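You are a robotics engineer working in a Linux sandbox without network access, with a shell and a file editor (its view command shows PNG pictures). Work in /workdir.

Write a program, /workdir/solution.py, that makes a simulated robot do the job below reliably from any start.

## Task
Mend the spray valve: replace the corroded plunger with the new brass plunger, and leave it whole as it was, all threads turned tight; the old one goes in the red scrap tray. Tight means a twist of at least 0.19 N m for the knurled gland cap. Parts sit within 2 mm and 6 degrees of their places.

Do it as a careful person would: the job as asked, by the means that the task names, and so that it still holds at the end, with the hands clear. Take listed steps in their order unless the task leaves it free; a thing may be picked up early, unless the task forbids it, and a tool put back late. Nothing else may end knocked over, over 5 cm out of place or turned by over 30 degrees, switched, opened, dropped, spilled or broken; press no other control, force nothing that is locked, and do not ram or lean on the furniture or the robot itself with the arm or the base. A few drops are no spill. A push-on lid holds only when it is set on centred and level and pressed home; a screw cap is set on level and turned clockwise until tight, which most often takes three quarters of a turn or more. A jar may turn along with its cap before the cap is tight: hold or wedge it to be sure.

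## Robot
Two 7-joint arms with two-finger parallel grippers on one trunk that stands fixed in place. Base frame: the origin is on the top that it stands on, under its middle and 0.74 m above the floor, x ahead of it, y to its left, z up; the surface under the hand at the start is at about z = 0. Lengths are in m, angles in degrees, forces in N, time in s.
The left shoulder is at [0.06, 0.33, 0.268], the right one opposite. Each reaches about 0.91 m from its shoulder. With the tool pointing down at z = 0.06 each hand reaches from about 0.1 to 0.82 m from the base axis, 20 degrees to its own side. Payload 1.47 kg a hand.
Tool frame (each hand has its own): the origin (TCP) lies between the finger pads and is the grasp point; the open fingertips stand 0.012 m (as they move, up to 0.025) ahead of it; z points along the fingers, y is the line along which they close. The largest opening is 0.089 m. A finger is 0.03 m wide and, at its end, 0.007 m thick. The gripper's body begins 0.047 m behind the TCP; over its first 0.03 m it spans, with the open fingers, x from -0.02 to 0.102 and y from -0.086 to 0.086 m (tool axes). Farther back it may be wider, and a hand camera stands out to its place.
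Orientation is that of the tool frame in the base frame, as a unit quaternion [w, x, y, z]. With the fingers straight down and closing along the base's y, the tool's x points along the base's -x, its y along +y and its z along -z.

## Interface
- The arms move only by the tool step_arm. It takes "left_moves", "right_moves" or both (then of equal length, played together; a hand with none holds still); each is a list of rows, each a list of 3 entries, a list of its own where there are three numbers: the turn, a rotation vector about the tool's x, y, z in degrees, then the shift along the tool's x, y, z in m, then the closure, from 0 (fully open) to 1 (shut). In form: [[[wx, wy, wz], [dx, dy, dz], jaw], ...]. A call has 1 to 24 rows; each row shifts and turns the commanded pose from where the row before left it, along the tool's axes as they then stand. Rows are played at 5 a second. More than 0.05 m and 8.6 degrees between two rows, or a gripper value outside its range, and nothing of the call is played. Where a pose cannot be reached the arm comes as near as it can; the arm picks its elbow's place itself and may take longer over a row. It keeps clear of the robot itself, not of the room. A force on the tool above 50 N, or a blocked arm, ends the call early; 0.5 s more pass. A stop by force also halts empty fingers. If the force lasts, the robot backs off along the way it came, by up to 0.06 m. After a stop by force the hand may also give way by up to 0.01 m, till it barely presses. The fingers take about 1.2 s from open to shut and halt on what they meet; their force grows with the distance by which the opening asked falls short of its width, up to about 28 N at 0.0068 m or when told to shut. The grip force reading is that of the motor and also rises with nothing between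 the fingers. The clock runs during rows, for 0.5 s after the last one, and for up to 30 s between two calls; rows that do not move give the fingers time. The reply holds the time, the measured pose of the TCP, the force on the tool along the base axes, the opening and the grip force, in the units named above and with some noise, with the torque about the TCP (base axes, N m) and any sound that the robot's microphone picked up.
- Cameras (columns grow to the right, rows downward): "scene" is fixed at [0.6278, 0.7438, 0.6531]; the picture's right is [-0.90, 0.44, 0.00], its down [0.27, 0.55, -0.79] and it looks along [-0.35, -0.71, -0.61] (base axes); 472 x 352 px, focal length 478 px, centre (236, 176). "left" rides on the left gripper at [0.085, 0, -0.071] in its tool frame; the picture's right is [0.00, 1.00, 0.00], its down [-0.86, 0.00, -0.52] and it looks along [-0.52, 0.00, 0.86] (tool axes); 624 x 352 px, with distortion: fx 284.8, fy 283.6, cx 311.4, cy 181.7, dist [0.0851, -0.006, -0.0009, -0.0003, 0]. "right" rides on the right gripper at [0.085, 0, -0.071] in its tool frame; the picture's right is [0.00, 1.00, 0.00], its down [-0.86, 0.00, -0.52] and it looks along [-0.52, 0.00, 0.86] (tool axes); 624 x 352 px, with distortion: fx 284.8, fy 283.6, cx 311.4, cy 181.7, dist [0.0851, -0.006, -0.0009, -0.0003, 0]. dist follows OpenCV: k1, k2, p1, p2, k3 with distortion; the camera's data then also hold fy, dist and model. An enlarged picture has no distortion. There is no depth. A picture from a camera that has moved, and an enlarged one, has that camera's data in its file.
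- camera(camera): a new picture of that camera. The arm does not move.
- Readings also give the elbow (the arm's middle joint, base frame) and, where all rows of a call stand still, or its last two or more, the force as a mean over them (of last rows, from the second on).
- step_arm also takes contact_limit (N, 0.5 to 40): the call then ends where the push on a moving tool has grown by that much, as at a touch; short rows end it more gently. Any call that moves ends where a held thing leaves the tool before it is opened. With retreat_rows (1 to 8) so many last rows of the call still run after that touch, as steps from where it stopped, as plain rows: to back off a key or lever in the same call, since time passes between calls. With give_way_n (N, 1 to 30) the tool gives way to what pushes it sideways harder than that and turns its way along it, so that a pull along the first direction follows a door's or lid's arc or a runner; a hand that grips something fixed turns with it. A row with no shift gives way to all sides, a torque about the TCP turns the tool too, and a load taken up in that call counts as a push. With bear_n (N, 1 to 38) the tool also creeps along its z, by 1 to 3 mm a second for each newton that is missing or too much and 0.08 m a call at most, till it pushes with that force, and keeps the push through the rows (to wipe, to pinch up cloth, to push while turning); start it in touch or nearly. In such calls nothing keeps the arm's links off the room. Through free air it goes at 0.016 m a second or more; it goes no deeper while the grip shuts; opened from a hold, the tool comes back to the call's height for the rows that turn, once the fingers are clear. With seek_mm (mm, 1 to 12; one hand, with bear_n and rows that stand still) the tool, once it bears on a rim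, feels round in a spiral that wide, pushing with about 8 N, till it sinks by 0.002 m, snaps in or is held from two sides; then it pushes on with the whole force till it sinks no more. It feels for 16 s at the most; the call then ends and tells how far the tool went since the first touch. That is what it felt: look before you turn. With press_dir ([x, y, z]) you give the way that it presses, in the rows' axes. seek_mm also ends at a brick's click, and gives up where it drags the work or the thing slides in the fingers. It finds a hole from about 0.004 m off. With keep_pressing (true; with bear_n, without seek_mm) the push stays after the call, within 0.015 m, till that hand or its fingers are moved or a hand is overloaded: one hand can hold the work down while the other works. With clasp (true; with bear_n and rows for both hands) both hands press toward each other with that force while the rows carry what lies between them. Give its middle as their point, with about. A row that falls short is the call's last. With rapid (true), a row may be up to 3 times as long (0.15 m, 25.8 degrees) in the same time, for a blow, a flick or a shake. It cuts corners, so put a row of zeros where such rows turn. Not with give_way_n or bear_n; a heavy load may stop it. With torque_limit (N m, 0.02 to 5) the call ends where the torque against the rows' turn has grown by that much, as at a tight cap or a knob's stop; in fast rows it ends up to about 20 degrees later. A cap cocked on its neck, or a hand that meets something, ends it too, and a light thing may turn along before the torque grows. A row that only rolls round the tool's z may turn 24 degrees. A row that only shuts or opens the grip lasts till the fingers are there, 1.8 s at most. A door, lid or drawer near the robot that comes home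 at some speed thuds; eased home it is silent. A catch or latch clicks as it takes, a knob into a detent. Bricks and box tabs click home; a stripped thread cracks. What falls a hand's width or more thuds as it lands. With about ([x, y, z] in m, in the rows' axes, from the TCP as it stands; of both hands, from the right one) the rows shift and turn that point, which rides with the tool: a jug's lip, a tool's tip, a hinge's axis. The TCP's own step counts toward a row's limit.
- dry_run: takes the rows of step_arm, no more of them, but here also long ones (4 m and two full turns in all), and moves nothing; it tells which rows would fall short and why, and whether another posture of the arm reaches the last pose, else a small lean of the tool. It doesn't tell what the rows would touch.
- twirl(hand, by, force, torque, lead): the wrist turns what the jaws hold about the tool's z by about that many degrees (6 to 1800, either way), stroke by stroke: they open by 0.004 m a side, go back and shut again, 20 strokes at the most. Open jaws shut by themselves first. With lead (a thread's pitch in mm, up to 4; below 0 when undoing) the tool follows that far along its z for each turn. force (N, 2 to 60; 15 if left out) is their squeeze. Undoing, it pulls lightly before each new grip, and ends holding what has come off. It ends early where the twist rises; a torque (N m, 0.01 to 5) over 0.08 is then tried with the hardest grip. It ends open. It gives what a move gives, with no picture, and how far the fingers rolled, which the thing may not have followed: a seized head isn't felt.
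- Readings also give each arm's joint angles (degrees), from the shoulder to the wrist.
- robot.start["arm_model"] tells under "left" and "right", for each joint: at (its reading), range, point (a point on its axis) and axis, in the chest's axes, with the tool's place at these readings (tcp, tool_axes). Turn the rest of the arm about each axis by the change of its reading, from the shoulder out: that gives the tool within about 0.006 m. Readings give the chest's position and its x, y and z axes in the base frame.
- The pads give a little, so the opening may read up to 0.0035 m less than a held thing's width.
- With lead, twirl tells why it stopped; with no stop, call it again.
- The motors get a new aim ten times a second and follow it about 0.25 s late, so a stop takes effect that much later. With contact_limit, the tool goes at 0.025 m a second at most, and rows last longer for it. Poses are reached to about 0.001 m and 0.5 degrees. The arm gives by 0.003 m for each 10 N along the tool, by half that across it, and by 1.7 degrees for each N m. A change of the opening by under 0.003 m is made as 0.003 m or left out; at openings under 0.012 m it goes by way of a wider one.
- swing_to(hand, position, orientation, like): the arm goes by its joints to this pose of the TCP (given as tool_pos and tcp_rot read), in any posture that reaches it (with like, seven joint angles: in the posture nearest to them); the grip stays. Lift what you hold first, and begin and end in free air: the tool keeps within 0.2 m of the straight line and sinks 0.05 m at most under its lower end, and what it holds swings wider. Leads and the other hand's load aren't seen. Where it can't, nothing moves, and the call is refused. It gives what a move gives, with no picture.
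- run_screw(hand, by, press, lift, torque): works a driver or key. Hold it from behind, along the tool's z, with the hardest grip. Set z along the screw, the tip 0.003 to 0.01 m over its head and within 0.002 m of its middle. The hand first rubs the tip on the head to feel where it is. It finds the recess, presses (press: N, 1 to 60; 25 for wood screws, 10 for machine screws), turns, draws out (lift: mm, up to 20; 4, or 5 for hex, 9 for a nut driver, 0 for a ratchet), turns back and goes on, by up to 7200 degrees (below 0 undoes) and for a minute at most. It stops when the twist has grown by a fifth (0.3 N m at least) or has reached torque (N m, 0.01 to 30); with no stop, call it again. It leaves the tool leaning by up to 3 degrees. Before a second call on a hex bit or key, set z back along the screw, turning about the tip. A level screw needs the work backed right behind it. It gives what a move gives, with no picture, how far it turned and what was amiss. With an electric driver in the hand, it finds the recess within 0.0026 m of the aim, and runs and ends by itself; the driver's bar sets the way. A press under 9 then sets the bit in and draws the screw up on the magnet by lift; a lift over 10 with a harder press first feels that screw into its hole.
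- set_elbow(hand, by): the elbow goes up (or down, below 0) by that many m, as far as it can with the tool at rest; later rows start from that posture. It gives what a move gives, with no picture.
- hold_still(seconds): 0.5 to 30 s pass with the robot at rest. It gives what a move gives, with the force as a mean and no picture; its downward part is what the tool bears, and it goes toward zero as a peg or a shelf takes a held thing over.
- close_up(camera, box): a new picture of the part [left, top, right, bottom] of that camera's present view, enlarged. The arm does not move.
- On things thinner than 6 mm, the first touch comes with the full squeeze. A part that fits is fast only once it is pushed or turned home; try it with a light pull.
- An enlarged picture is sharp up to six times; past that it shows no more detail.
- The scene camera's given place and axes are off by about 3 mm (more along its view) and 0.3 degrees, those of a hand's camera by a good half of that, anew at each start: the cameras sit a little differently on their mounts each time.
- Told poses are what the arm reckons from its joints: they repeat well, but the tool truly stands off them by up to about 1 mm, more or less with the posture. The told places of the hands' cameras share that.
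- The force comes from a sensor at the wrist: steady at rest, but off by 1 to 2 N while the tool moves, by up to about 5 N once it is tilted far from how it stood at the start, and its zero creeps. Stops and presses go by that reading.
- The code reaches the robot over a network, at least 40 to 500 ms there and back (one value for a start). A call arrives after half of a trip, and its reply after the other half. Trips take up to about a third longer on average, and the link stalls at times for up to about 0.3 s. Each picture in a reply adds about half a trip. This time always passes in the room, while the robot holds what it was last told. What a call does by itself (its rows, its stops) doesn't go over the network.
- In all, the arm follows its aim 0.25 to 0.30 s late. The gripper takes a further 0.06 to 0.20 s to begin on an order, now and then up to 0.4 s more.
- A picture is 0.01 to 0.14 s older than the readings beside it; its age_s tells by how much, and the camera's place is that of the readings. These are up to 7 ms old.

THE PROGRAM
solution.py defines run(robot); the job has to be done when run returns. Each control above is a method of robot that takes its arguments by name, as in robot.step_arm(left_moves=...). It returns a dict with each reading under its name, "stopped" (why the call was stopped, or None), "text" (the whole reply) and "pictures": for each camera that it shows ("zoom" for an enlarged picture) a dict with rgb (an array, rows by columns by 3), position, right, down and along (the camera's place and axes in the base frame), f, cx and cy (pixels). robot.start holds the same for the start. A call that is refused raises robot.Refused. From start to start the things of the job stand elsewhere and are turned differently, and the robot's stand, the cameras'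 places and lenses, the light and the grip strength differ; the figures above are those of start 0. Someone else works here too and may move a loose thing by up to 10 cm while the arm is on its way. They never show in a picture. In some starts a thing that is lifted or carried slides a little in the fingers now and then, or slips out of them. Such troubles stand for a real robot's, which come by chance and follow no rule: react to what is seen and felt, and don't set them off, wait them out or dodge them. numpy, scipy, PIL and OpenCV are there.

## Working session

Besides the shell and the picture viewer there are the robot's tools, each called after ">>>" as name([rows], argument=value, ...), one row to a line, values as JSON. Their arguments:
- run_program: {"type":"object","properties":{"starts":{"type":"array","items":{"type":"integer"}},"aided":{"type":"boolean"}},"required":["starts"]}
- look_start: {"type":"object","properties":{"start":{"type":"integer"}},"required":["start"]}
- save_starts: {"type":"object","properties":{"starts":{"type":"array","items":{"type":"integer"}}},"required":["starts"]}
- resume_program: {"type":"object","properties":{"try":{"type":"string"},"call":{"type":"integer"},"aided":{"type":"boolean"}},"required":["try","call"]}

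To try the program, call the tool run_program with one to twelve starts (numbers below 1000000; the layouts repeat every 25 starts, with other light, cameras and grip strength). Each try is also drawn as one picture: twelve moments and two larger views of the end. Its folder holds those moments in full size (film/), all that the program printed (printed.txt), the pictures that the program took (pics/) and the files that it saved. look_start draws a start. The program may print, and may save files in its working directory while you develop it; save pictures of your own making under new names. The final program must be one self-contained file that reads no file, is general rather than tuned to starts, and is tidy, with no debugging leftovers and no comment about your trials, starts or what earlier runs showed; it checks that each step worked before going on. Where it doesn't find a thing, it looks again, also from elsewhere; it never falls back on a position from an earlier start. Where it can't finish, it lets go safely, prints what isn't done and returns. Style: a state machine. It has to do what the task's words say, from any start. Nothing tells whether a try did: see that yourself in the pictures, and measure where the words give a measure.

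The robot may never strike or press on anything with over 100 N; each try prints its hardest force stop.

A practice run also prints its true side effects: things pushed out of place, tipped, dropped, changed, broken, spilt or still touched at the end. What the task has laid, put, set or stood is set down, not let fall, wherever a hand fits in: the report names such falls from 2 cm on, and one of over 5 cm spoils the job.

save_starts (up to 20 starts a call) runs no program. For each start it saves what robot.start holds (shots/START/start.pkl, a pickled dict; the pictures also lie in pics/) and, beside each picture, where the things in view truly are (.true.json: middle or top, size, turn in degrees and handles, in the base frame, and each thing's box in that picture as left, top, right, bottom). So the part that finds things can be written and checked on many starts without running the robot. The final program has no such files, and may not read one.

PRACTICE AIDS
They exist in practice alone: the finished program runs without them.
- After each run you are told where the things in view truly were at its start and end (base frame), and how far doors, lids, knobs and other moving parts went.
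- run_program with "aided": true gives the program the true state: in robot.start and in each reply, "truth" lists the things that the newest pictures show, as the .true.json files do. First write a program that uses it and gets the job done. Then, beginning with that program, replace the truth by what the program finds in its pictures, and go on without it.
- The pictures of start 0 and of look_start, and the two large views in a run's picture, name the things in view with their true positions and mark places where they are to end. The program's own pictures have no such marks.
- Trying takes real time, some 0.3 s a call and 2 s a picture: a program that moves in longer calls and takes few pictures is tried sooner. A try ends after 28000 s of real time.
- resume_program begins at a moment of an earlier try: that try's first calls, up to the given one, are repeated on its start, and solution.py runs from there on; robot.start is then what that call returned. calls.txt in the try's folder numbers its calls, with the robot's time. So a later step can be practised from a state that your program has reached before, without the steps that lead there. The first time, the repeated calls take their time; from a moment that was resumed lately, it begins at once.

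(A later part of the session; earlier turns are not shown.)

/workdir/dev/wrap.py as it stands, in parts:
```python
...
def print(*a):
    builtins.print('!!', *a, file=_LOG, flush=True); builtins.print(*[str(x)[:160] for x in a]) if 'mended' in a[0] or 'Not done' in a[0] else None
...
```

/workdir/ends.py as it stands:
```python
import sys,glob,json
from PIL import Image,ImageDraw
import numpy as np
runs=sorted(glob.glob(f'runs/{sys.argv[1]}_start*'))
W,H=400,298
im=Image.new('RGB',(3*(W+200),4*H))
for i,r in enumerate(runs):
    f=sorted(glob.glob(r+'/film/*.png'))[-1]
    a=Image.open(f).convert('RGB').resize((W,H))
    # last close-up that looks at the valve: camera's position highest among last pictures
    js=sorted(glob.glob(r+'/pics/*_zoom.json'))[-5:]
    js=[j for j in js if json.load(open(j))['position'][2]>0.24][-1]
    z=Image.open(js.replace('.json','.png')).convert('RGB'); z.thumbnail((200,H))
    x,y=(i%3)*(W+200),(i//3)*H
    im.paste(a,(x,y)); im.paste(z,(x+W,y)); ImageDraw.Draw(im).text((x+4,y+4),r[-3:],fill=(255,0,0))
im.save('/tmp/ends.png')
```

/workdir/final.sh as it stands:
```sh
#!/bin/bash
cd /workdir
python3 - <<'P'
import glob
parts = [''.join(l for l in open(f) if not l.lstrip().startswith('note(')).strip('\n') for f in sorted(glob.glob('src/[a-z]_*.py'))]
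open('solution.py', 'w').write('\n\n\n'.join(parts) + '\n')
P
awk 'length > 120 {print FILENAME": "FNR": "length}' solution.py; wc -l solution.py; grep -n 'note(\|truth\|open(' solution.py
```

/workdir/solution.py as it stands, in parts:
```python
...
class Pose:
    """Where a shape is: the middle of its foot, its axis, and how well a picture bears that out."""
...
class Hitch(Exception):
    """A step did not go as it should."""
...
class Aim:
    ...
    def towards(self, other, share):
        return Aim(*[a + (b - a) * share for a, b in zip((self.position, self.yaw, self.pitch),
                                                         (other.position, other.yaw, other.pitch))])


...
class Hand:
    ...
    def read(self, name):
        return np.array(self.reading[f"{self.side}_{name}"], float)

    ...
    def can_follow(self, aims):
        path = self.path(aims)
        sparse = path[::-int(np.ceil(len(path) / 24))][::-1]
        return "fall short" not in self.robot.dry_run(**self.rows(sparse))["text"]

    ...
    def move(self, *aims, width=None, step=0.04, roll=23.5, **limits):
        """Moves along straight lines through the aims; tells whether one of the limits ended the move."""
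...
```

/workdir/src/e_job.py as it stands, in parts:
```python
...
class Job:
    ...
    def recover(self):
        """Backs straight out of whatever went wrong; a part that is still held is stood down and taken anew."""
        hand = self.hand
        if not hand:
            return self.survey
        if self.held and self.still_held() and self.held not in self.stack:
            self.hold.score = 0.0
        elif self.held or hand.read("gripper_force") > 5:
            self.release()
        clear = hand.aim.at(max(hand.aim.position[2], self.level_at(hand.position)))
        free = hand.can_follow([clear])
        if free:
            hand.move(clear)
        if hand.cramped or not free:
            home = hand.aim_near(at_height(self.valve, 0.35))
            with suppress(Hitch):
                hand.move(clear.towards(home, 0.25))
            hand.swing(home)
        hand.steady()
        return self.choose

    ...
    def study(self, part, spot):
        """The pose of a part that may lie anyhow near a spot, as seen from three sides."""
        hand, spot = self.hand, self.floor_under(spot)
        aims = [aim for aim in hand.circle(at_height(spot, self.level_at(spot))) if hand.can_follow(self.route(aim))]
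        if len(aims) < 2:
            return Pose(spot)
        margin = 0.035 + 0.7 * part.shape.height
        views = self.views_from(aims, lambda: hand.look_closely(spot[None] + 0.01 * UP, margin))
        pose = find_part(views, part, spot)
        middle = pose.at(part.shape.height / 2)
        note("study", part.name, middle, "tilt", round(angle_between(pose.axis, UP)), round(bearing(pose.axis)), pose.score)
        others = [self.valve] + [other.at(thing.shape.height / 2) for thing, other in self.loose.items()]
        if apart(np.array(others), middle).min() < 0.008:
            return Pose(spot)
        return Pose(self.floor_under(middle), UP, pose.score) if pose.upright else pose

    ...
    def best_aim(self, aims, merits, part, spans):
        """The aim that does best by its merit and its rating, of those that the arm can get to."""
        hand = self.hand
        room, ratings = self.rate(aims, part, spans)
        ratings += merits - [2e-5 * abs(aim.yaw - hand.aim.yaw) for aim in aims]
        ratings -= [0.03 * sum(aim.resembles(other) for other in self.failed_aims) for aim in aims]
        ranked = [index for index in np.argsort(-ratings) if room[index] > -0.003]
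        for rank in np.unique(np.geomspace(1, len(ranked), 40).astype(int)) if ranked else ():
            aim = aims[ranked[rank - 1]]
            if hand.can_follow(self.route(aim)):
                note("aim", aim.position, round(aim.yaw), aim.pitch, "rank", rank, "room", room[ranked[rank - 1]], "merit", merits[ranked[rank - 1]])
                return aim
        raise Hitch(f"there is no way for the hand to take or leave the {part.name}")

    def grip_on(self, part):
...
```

```bash
cd /workdir && python3 - <<'E'
p='src/e_job.py'; s=open(p).read()
def rep(old,new):
    global s
    assert s.count(old)==1,old
    s=s.replace(old,new)
rep('''        """Backs straight out of whatever went wrong; a part that is still held is stood down and taken anew."""
''','''        """Backs straight out of whatever went wrong; a part that is still held is stood down and taken anew.

        An arm that is cramped by its posture takes the upright one again, high over the valve.
        """
''')
rep('''                hand.move(clear.towards(home, 0.25))
''','''                hand.move(home if free and hand.can_follow([home]) else clear.towards(home, 0.25))
''')
rep('''        if len(aims) < 2:
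            return Pose(spot)
''','''        if len(aims) < 2:
            hand.cramped = True
            return Pose(spot)
''')
rep('''        raise Hitch(f"there is no way for the hand to take or leave the {part.name}")
''','''        hand.cramped = bool(ranked)
        raise Hitch(f"there is no way for the hand to take or leave the {part.name}")
''')
open(p,'w').write(s)
E
./final.sh; diff /tmp/final_v2.py solution.py; cp solution.py /tmp/final_v3.py; python3 ends.py 035
```

```text
1482 solution.py
1089c1089,1092
<         """Backs straight out of whatever went wrong; a part that is still held is stood down and taken anew."""
---
>         """Backs straight out of whatever went wrong; a part that is still held is stood down and taken anew.
> 
>         An arm that is cramped by its posture takes the upright one again, high over the valve.
>         """
1104c1107
<                 hand.move(clear.towards(home, 0.25))
---
>                 hand.move(home if free and hand.can_follow([home]) else clear.towards(home, 0.25))
1238a1242
>             hand.cramped = True
1327a1332
>         hand.cramped = bool(ranked)
```

View /tmp/ends.png

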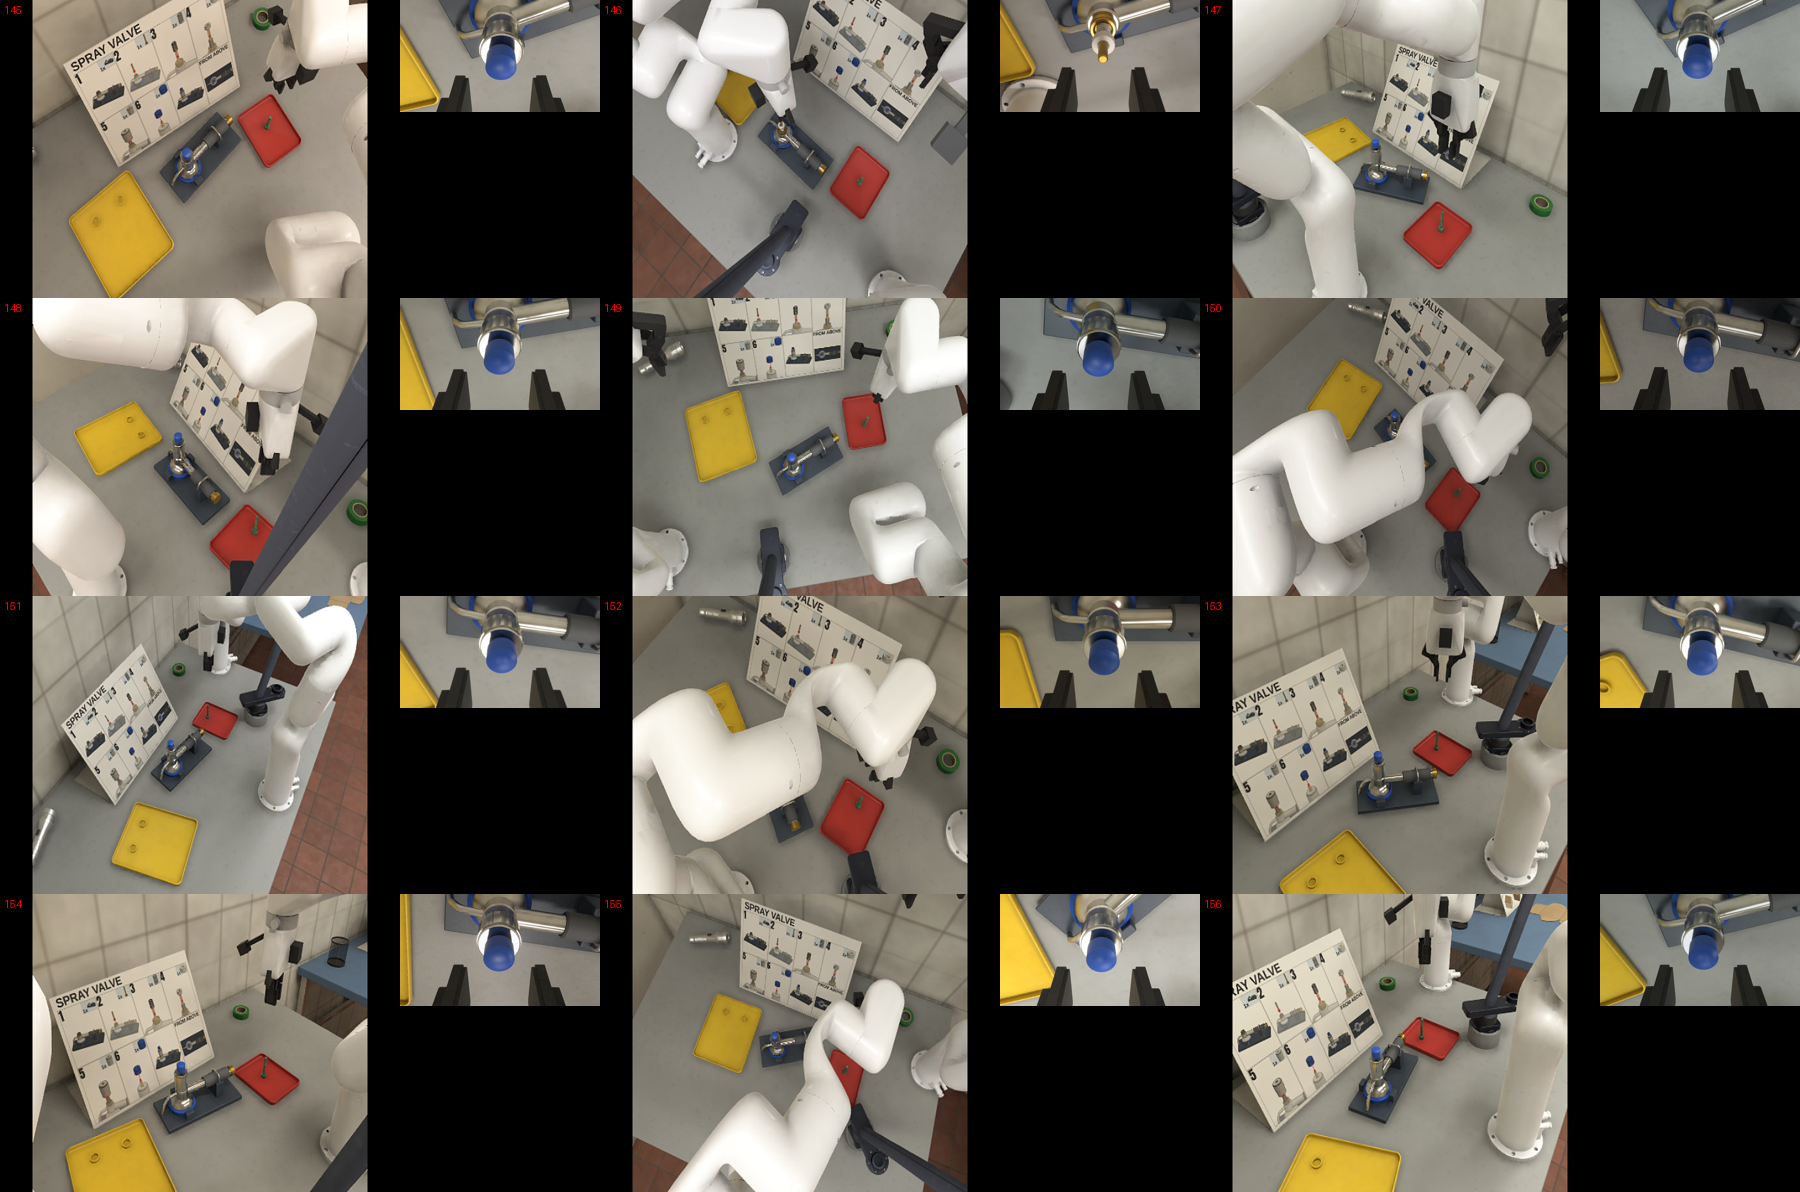

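>>> run_program(starts=[146,171,196,221,246,271,164,189,165,190,161,162], aided=false)

```text
start 146: the program ran to its end; ended at 499 s after 385 calls; force stops 0; side effects: none; picture: runs/038_start146/film.png
truly, at the start (base frame, m): clamped spray head middle [0.191, 0.116, 0.041], turned -92.0 degrees; new brass plunger middle [0.311, 0.342, 0.035], turned -94.0 degrees; blue push cap middle [0.193, 0.166, 0.129], turned -92.0 degrees; knurled gland cap middle [0.193, 0.166, 0.094], turned -92.0 degrees; valve scrap top [0.24, -0.1, 0.004], turned -90.0 degrees; spray valve leaflet middle [0.496, 0.076, 0.133], turned -89.0 degrees; red scrap tray middle [0.24, -0.1, 0.007], turned -90.0 degrees; yellow parts tray middle [0.249, 0.387, 0.007], turned -94.0 degrees
truly, at the end (base frame, m): clamped spray head middle [0.191, 0.116, 0.041], turned -92.0 degrees; blue push cap middle [0.193, 0.166, 0.129], turned -74.0 degrees; knurled gland cap middle [0.193, 0.166, 0.094], turned 125.0 degrees; corroded plunger middle [0.24, -0.1, 0.035], turned -108.0 degrees; valve scrap top [0.24, -0.1, 0.004], turned -90.0 degrees; red scrap tray middle [0.24, -0.1, 0.007], turned -90.0 degrees; spray valve leaflet middle [0.496, 0.076, 0.133], turned -89.0 degrees; insulating tape middle [0.52, -0.27, 0.01], turned -90.0 degrees
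pick_up: there is no way for the hand to take or leave the knurled gland cap
The valve is mended and the corroded plunger is in the scrap tray.

start 171: the program ran to its end; ended at 516 s after 385 calls; force stops 0; side effects: none; picture: runs/038_start171/film.png
truly, at the start (base frame, m): clamped spray head middle [0.191, 0.116, 0.041], turned -92.0 degrees; new brass plunger middle [0.311, 0.342, 0.035], turned -94.0 degrees; blue push cap middle [0.193, 0.166, 0.129], turned -92.0 degrees; knurled gland cap middle [0.193, 0.166, 0.094], turned -92.0 degrees; valve scrap top [0.24, -0.1, 0.004], turned -90.0 degrees; spray valve leaflet middle [0.496, 0.076, 0.133], turned -89.0 degrees; yellow parts tray middle [0.249, 0.387, 0.007], turned -94.0 degrees; red scrap tray middle [0.24, -0.1, 0.007], turned -90.0 degrees
truly, at the end (base frame, m): clamped spray head middle [0.191, 0.116, 0.041], turned -92.0 degrees; blue push cap middle [0.193, 0.166, 0.129], turned -73.0 degrees; knurled gland cap middle [0.193, 0.166, 0.094], turned 123.0 degrees; corroded plunger middle [0.264, -0.1, 0.035], turned -106.0 degrees; valve scrap top [0.24, -0.1, 0.004], turned -90.0 degrees; red scrap tray middle [0.24, -0.1, 0.007], turned -90.0 degrees; spray valve leaflet middle [0.496, 0.076, 0.133], turned -89.0 degrees; insulating tape middle [0.52, -0.27, 0.01], turned -90.0 degrees
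pick_up: there is no way for the hand to take or leave the knurled gland cap
The valve is mended and the corroded plunger is in the scrap tray.

start 196: the program ran to its end; ended at 482 s after 289 calls; force stops 0; side effects: none; picture: runs/038_start196/film.png
truly, at the start (base frame, m): clamped spray head middle [0.191, 0.116, 0.041], turned -92.0 degrees; new brass plunger middle [0.311, 0.342, 0.035], turned -94.0 degrees; blue push cap middle [0.193, 0.166, 0.129], turned -92.0 degrees; knurled gland cap middle [0.193, 0.166, 0.094], turned -92.0 degrees; valve scrap top [0.24, -0.1, 0.004], turned -90.0 degrees; spray valve leaflet middle [0.496, 0.076, 0.133], turned -89.0 degrees; yellow parts tray middle [0.249, 0.387, 0.007], turned -94.0 degrees; red scrap tray middle [0.24, -0.1, 0.007], turned -90.0 degrees; torch middle [0.53, 0.59, 0.022], turned -70.0 degrees; insulating tape middle [0.52, -0.27, 0.01], turned -90.0 degrees
truly, at the end (base frame, m): clamped spray head middle [0.191, 0.116, 0.041], turned -92.0 degrees; blue push cap middle [0.193, 0.166, 0.129], turned -74.0 degrees; knurled gland cap middle [0.192, 0.166, 0.094], turned 123.0 degrees; corroded plunger middle [0.254, -0.1, 0.035], turned -91.0 degrees; valve scrap top [0.24, -0.1, 0.004], turned -90.0 degrees; red scrap tray middle [0.24, -0.1, 0.007], turned -90.0 degrees; spray valve leaflet middle [0.496, 0.076, 0.133], turned -89.0 degrees; insulating tape middle [0.52, -0.27, 0.01], turned -90.0 degrees
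The valve is mended and the corroded plunger is in the scrap tray.

start 221: the program ran to its end; ended at 584 s after 413 calls; force stops 0; side effects: none; picture: runs/038_start221/film.png
truly, at the start (base frame, m): clamped spray head middle [0.191, 0.116, 0.041], turned -92.0 degrees; new brass plunger middle [0.311, 0.342, 0.035], turned -94.0 degrees; blue push cap middle [0.193, 0.166, 0.129], turned -92.0 degrees; knurled gland cap middle [0.193, 0.166, 0.094], turned -92.0 degrees; valve scrap top [0.24, -0.1, 0.004], turned -90.0 degrees; spray valve leaflet middle [0.496, 0.076, 0.133], turned -89.0 degrees; yellow parts tray middle [0.249, 0.387, 0.007], turned -94.0 degrees; red scrap tray middle [0.24, -0.1, 0.007], turned -90.0 degrees
truly, at the end (base frame, m): clamped spray head middle [0.191, 0.116, 0.041], turned -92.0 degrees; blue push cap middle [0.193, 0.166, 0.129], turned -73.0 degrees; knurled gland cap middle [0.192, 0.166, 0.094], turned -7.0 degrees; corroded plunger middle [0.265, -0.088, 0.035], turned -105.0 degrees; valve scrap top [0.24, -0.1, 0.004], turned -90.0 degrees; red scrap tray middle [0.24, -0.1, 0.007], turned -90.0 degrees; spray valve leaflet middle [0.496, 0.076, 0.133], turned -89.0 degrees; insulating tape middle [0.52, -0.27, 0.01], turned -90.0 degrees
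pick_up: the fingers met something on the way to the gland bush
pick_up: the fingers met something on the way to the gland bush
pick_up: there is no way for the hand to take or leave the knurled gland cap
The valve is mended and the corroded plunger is in the scrap tray.

start 246: the program ran to its end; ended at 450 s after 292 calls; force stops 0; side effects: none; picture: runs/038_start246/film.png
truly, at the start (base frame, m): clamped spray head middle [0.191, 0.116, 0.041], turned -92.0 degrees; new brass plunger middle [0.311, 0.342, 0.035], turned -94.0 degrees; blue push cap middle [0.193, 0.166, 0.129], turned -92.0 degrees; knurled gland cap middle [0.193, 0.166, 0.094], turned -92.0 degrees; valve scrap top [0.24, -0.1, 0.004], turned -90.0 degrees; spray valve leaflet middle [0.496, 0.076, 0.133], turned -89.0 degrees; torch middle [0.53, 0.59, 0.022], turned -70.0 degrees; yellow parts tray middle [0.249, 0.387, 0.007], turned -94.0 degrees; red scrap tray middle [0.24, -0.1, 0.007], turned -90.0 degrees
truly, at the end (base frame, m): clamped spray head middle [0.191, 0.116, 0.041], turned -92.0 degrees; blue push cap middle [0.192, 0.166, 0.129], turned -74.0 degrees; knurled gland cap middle [0.193, 0.166, 0.094], turned 124.0 degrees; corroded plunger middle [0.253, -0.1, 0.035], turned -92.0 degrees; valve scrap top [0.24, -0.1, 0.004], turned -90.0 degrees; red scrap tray middle [0.24, -0.1, 0.007], turned -90.0 degrees; spray valve leaflet middle [0.496, 0.076, 0.133], turned -89.0 degrees; insulating tape middle [0.52, -0.27, 0.01], turned -90.0 degrees
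The valve is mended and the corroded plunger is in the scrap tray.

start 271: the program ran to its end; ended at 524 s after 299 calls; force stops 0; side effects: none; picture: runs/038_start271/film.png
truly, at the start (base frame, m): clamped spray head middle [0.191, 0.116, 0.041], turned -92.0 degrees; new brass plunger middle [0.311, 0.342, 0.035], turned -94.0 degrees; blue push cap middle [0.193, 0.166, 0.129], turned -92.0 degrees; knurled gland cap middle [0.193, 0.166, 0.094], turned -92.0 degrees; valve scrap top [0.24, -0.1, 0.004], turned -90.0 degrees; spray valve leaflet middle [0.496, 0.076, 0.133], turned -89.0 degrees; torch middle [0.53, 0.59, 0.022], turned -70.0 degrees; yellow parts tray middle [0.249, 0.387, 0.007], turned -94.0 degrees; red scrap tray middle [0.24, -0.1, 0.007], turned -90.0 degrees
truly, at the end (base frame, m): clamped spray head middle [0.191, 0.116, 0.041], turned -92.0 degrees; blue push cap middle [0.193, 0.165, 0.129], turned -76.0 degrees; knurled gland cap middle [0.193, 0.166, 0.094], turned 121.0 degrees; corroded plunger middle [0.253, -0.1, 0.035], turned -99.0 degrees; valve scrap top [0.24, -0.1, 0.004], turned -90.0 degrees; red scrap tray middle [0.24, -0.1, 0.007], turned -90.0 degrees; spray valve leaflet middle [0.496, 0.076, 0.133], turned -89.0 degrees; insulating tape middle [0.52, -0.27, 0.01], turned -90.0 degrees
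The valve is mended and the corroded plunger is in the scrap tray.

start 164: the program ran to its end; ended at 485 s after 314 calls; force stops 0; side effects: none; picture: runs/038_start164/film.png
truly, at the start (base frame, m): clamped spray head middle [0.184, 0.11, 0.041], turned -117.0 degrees; new brass plunger middle [0.401, 0.195, 0.035], turned -136.0 degrees; blue push cap middle [0.207, 0.155, 0.129], turned -117.0 degrees; knurled gland cap middle [0.207, 0.155, 0.094], turned -117.0 degrees; valve scrap top [0.099, -0.099, 0.004], turned -135.0 degrees; spray valve leaflet middle [0.502, 0.008, 0.133], turned -142.0 degrees; yellow parts tray middle [0.384, 0.269, 0.007], turned -136.0 degrees
truly, at the end (base frame, m): clamped spray head middle [0.184, 0.111, 0.041], turned -117.0 degrees; blue push cap middle [0.207, 0.154, 0.129], turned -40.0 degrees; knurled gland cap middle [0.207, 0.155, 0.094], turned -13.0 degrees; corroded plunger middle [0.151, -0.116, 0.035], turned -144.0 degrees; valve scrap top [0.099, -0.099, 0.004], turned -135.0 degrees; red scrap tray middle [0.099, -0.099, 0.007], turned -135.0 degrees; insulating tape middle [0.177, -0.417, 0.01], turned -135.0 degrees; spray valve leaflet middle [0.502, 0.008, 0.133], turned -142.0 degrees
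The valve is mended and the corroded plunger is in the scrap tray.

start 189: the program ran to its end; ended at 420 s after 316 calls; force stops 0; side effects: none; picture: runs/038_start189/film.png
truly, at the start (base frame, m): clamped spray head middle [0.184, 0.11, 0.041], turned -117.0 degrees; new brass plunger middle [0.4, 0.195, 0.035], turned -136.0 degrees; blue push cap middle [0.207, 0.155, 0.129], turned -117.0 degrees; knurled gland cap middle [0.207, 0.155, 0.094], turned -117.0 degrees; valve scrap top [0.099, -0.099, 0.004], turned -135.0 degrees; spray valve leaflet middle [0.502, 0.009, 0.133], turned -142.0 degrees; yellow parts tray middle [0.384, 0.269, 0.007], turned -136.0 degrees
truly, at the end (base frame, m): clamped spray head middle [0.184, 0.111, 0.041], turned -117.0 degrees; knurled gland cap middle [0.207, 0.155, 0.094], turned -44.0 degrees; corroded plunger middle [0.151, -0.118, 0.035], turned -127.0 degrees; valve scrap top [0.099, -0.099, 0.004], turned -135.0 degrees; red scrap tray middle [0.099, -0.099, 0.007], turned -135.0 degrees; insulating tape middle [0.177, -0.417, 0.01], turned -135.0 degrees; spray valve leaflet middle [0.502, 0.009, 0.133], turned -142.0 degrees
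The valve is mended and the corroded plunger is in the scrap tray.

start 165: the program ran to its end; ended at 436 s after 344 calls; force stops 0; side effects: none; picture: runs/038_start165/film.png
truly, at the start (base frame, m): clamped spray head middle [0.24, 0.182, 0.041], turned -125.0 degrees; new brass plunger middle [0.342, 0.433, 0.035], turned -85.0 degrees; blue push cap middle [0.268, 0.223, 0.129], turned -125.0 degrees; knurled gland cap middle [0.268, 0.223, 0.094], turned -125.0 degrees; valve scrap top [0.29, -0.05, 0.004], turned -90.0 degrees; spray valve leaflet middle [0.535, 0.182, 0.133], turned -85.0 degrees; red scrap tray middle [0.29, -0.05, 0.007], turned -90.0 degrees; yellow parts tray middle [0.274, 0.468, 0.007], turned -85.0 degrees; torch middle [0.58, 0.64, 0.022], turned -70.0 degrees
truly, at the end (base frame, m): clamped spray head middle [0.24, 0.182, 0.041], turned -125.0 degrees; blue push cap middle [0.269, 0.223, 0.129], turned -108.0 degrees; knurled gland cap middle [0.268, 0.223, 0.094], turned 0.0 degrees; corroded plunger middle [0.292, -0.049, 0.035], turned -125.0 degrees; valve scrap top [0.29, -0.05, 0.004], turned -90.0 degrees; red scrap tray middle [0.29, -0.05, 0.007], turned -90.0 degrees; spray valve leaflet middle [0.535, 0.182, 0.133], turned -85.0 degrees; insulating tape middle [0.57, -0.22, 0.01], turned -90.0 degrees
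pick_up: there is no way for the hand to take or leave the gland bush
The valve is mended and the corroded plunger is in the scrap tray.

start 190: the program ran to its end; ended at 417 s after 293 calls; force stops 0; side effects: none; picture: runs/038_start190/film.png
truly, at the start (base frame, m): clamped spray head middle [0.24, 0.182, 0.041], turned -125.0 degrees; new brass plunger middle [0.342, 0.433, 0.035], turned -85.0 degrees; blue push cap middle [0.268, 0.223, 0.129], turned -125.0 degrees; knurled gland cap middle [0.268, 0.223, 0.094], turned -125.0 degrees; valve scrap top [0.29, -0.05, 0.004], turned -90.0 degrees; yellow parts tray middle [0.274, 0.468, 0.007], turned -85.0 degrees; torch middle [0.58, 0.64, 0.022], turned -70.0 degrees; red scrap tray middle [0.29, -0.05, 0.007], turned -90.0 degrees; spray valve leaflet middle [0.535, 0.182, 0.133], turned -85.0 degrees
truly, at the end (base frame, m): clamped spray head middle [0.24, 0.182, 0.041], turned -125.0 degrees; blue push cap middle [0.269, 0.223, 0.129], turned -107.0 degrees; knurled gland cap middle [0.268, 0.223, 0.094], turned 4.0 degrees; corroded plunger middle [0.278, -0.05, 0.035], turned -121.0 degrees; valve scrap top [0.29, -0.05, 0.004], turned -90.0 degrees; red scrap tray middle [0.29, -0.05, 0.007], turned -90.0 degrees; spray valve leaflet middle [0.535, 0.182, 0.133], turned -85.0 degrees; insulating tape middle [0.57, -0.22, 0.01], turned -90.0 degrees
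The valve is mended and the corroded plunger is in the scrap tray.

start 161: the program ran to its end; ended at 426 s after 302 calls; force stops 0; side effects: none; picture: runs/038_start161/film.png
truly, at the start (base frame, m): clamped spray head middle [0.289, -0.24, 0.041], turned -91.0 degrees; new brass plunger middle [0.249, -0.011, 0.035], turned -115.0 degrees; blue push cap middle [0.29, -0.19, 0.129], turned -91.0 degrees; knurled gland cap middle [0.29, -0.19, 0.094], turned -91.0 degrees; valve scrap top [0.29, -0.45, 0.004], turned -90.0 degrees; spray valve leaflet middle [0.525, -0.189, 0.133], turned -93.0 degrees; red scrap tray middle [0.29, -0.45, 0.007], turned -90.0 degrees; torch middle [0.58, 0.24, 0.022], turned -70.0 degrees; yellow parts tray middle [0.207, 0.053, 0.007], turned -115.0 degrees; insulating tape middle [0.57, -0.62, 0.01], turned -90.0 degrees
truly, at the end (base frame, m): clamped spray head middle [0.289, -0.24, 0.041], turned -91.0 degrees; new brass plunger middle [0.29, -0.189, 0.101], turned -115.0 degrees; blue push cap middle [0.29, -0.189, 0.129], turned -112.0 degrees; knurled gland cap middle [0.29, -0.19, 0.094], turned 94.0 degrees; corroded plunger middle [0.288, -0.45, 0.035], turned -117.0 degrees; valve scrap top [0.29, -0.45, 0.004], turned -90.0 degrees; red scrap tray middle [0.29, -0.45, 0.007], turned -90.0 degrees; spray valve leaflet middle [0.525, -0.189, 0.133], turned -93.0 degrees; insulating tape middle [0.57, -0.62, 0.01], turned -90.0 degrees
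The valve is mended and the corroded plunger is in the scrap tray.

start 162: the program ran to its end; ended at 427 s after 301 calls; force stops 0; side effects: none; picture: runs/038_start162/film.png
truly, at the start (base frame, m): clamped spray head middle [0.276, -0.185, 0.041], turned -60.0 degrees; new brass plunger middle [0.426, 0.087, 0.035], turned -74.0 degrees; blue push cap middle [0.251, -0.141, 0.129], turned -60.0 degrees; knurled gland cap middle [0.251, -0.141, 0.094], turned -60.0 degrees; valve scrap top [0.34, -0.4, 0.004], turned -90.0 degrees; spray valve leaflet middle [0.609, -0.15, 0.133], turned -90.0 degrees; yellow parts tray middle [0.353, 0.107, 0.007], turned -74.0 degrees; red scrap tray middle [0.34, -0.4, 0.007], turned -90.0 degrees; insulating tape middle [0.62, -0.57, 0.01], turned -90.0 degrees
truly, at the end (base frame, m): clamped spray head middle [0.276, -0.185, 0.041], turned -60.0 degrees; new brass plunger middle [0.251, -0.142, 0.101], turned -74.0 degrees; blue push cap middle [0.251, -0.142, 0.129], turned -38.0 degrees; knurled gland cap middle [0.25, -0.142, 0.094], turned 104.0 degrees; corroded plunger middle [0.34, -0.401, 0.035], turned -97.0 degrees; valve scrap top [0.34, -0.4, 0.004], turned -90.0 degrees; red scrap tray middle [0.34, -0.4, 0.007], turned -90.0 degrees; spray valve leaflet middle [0.609, -0.15, 0.133], turned -90.0 degrees; insulating tape middle [0.62, -0.57, 0.01], turned -90.0 degrees
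The valve is mended and the corroded plunger is in the scrap tray.
```

```bash
cd /workdir; python3 ends.py 038; python3 - <<'E'
from PIL import Image,ImageDraw
import glob
fs=sorted(glob.glob('runs/038_start221/pics/*.png'))
print(len(fs))
sel=fs[-32:-14]
im=Image.new('RGB',(1800,3*172))
for n,f in enumerate(sel):
    a=Image.open(f).convert('RGB'); a.thumbnail((300,170)); p=((n%6)*300,(n//6)*172); im.paste(a,p); ImageDraw.Draw(im).text((p[0]+3,p[1]+3),f.split('/')[-1],fill=(255,0,0))
im.save('/tmp/m.png')
E
```

```text
74
```

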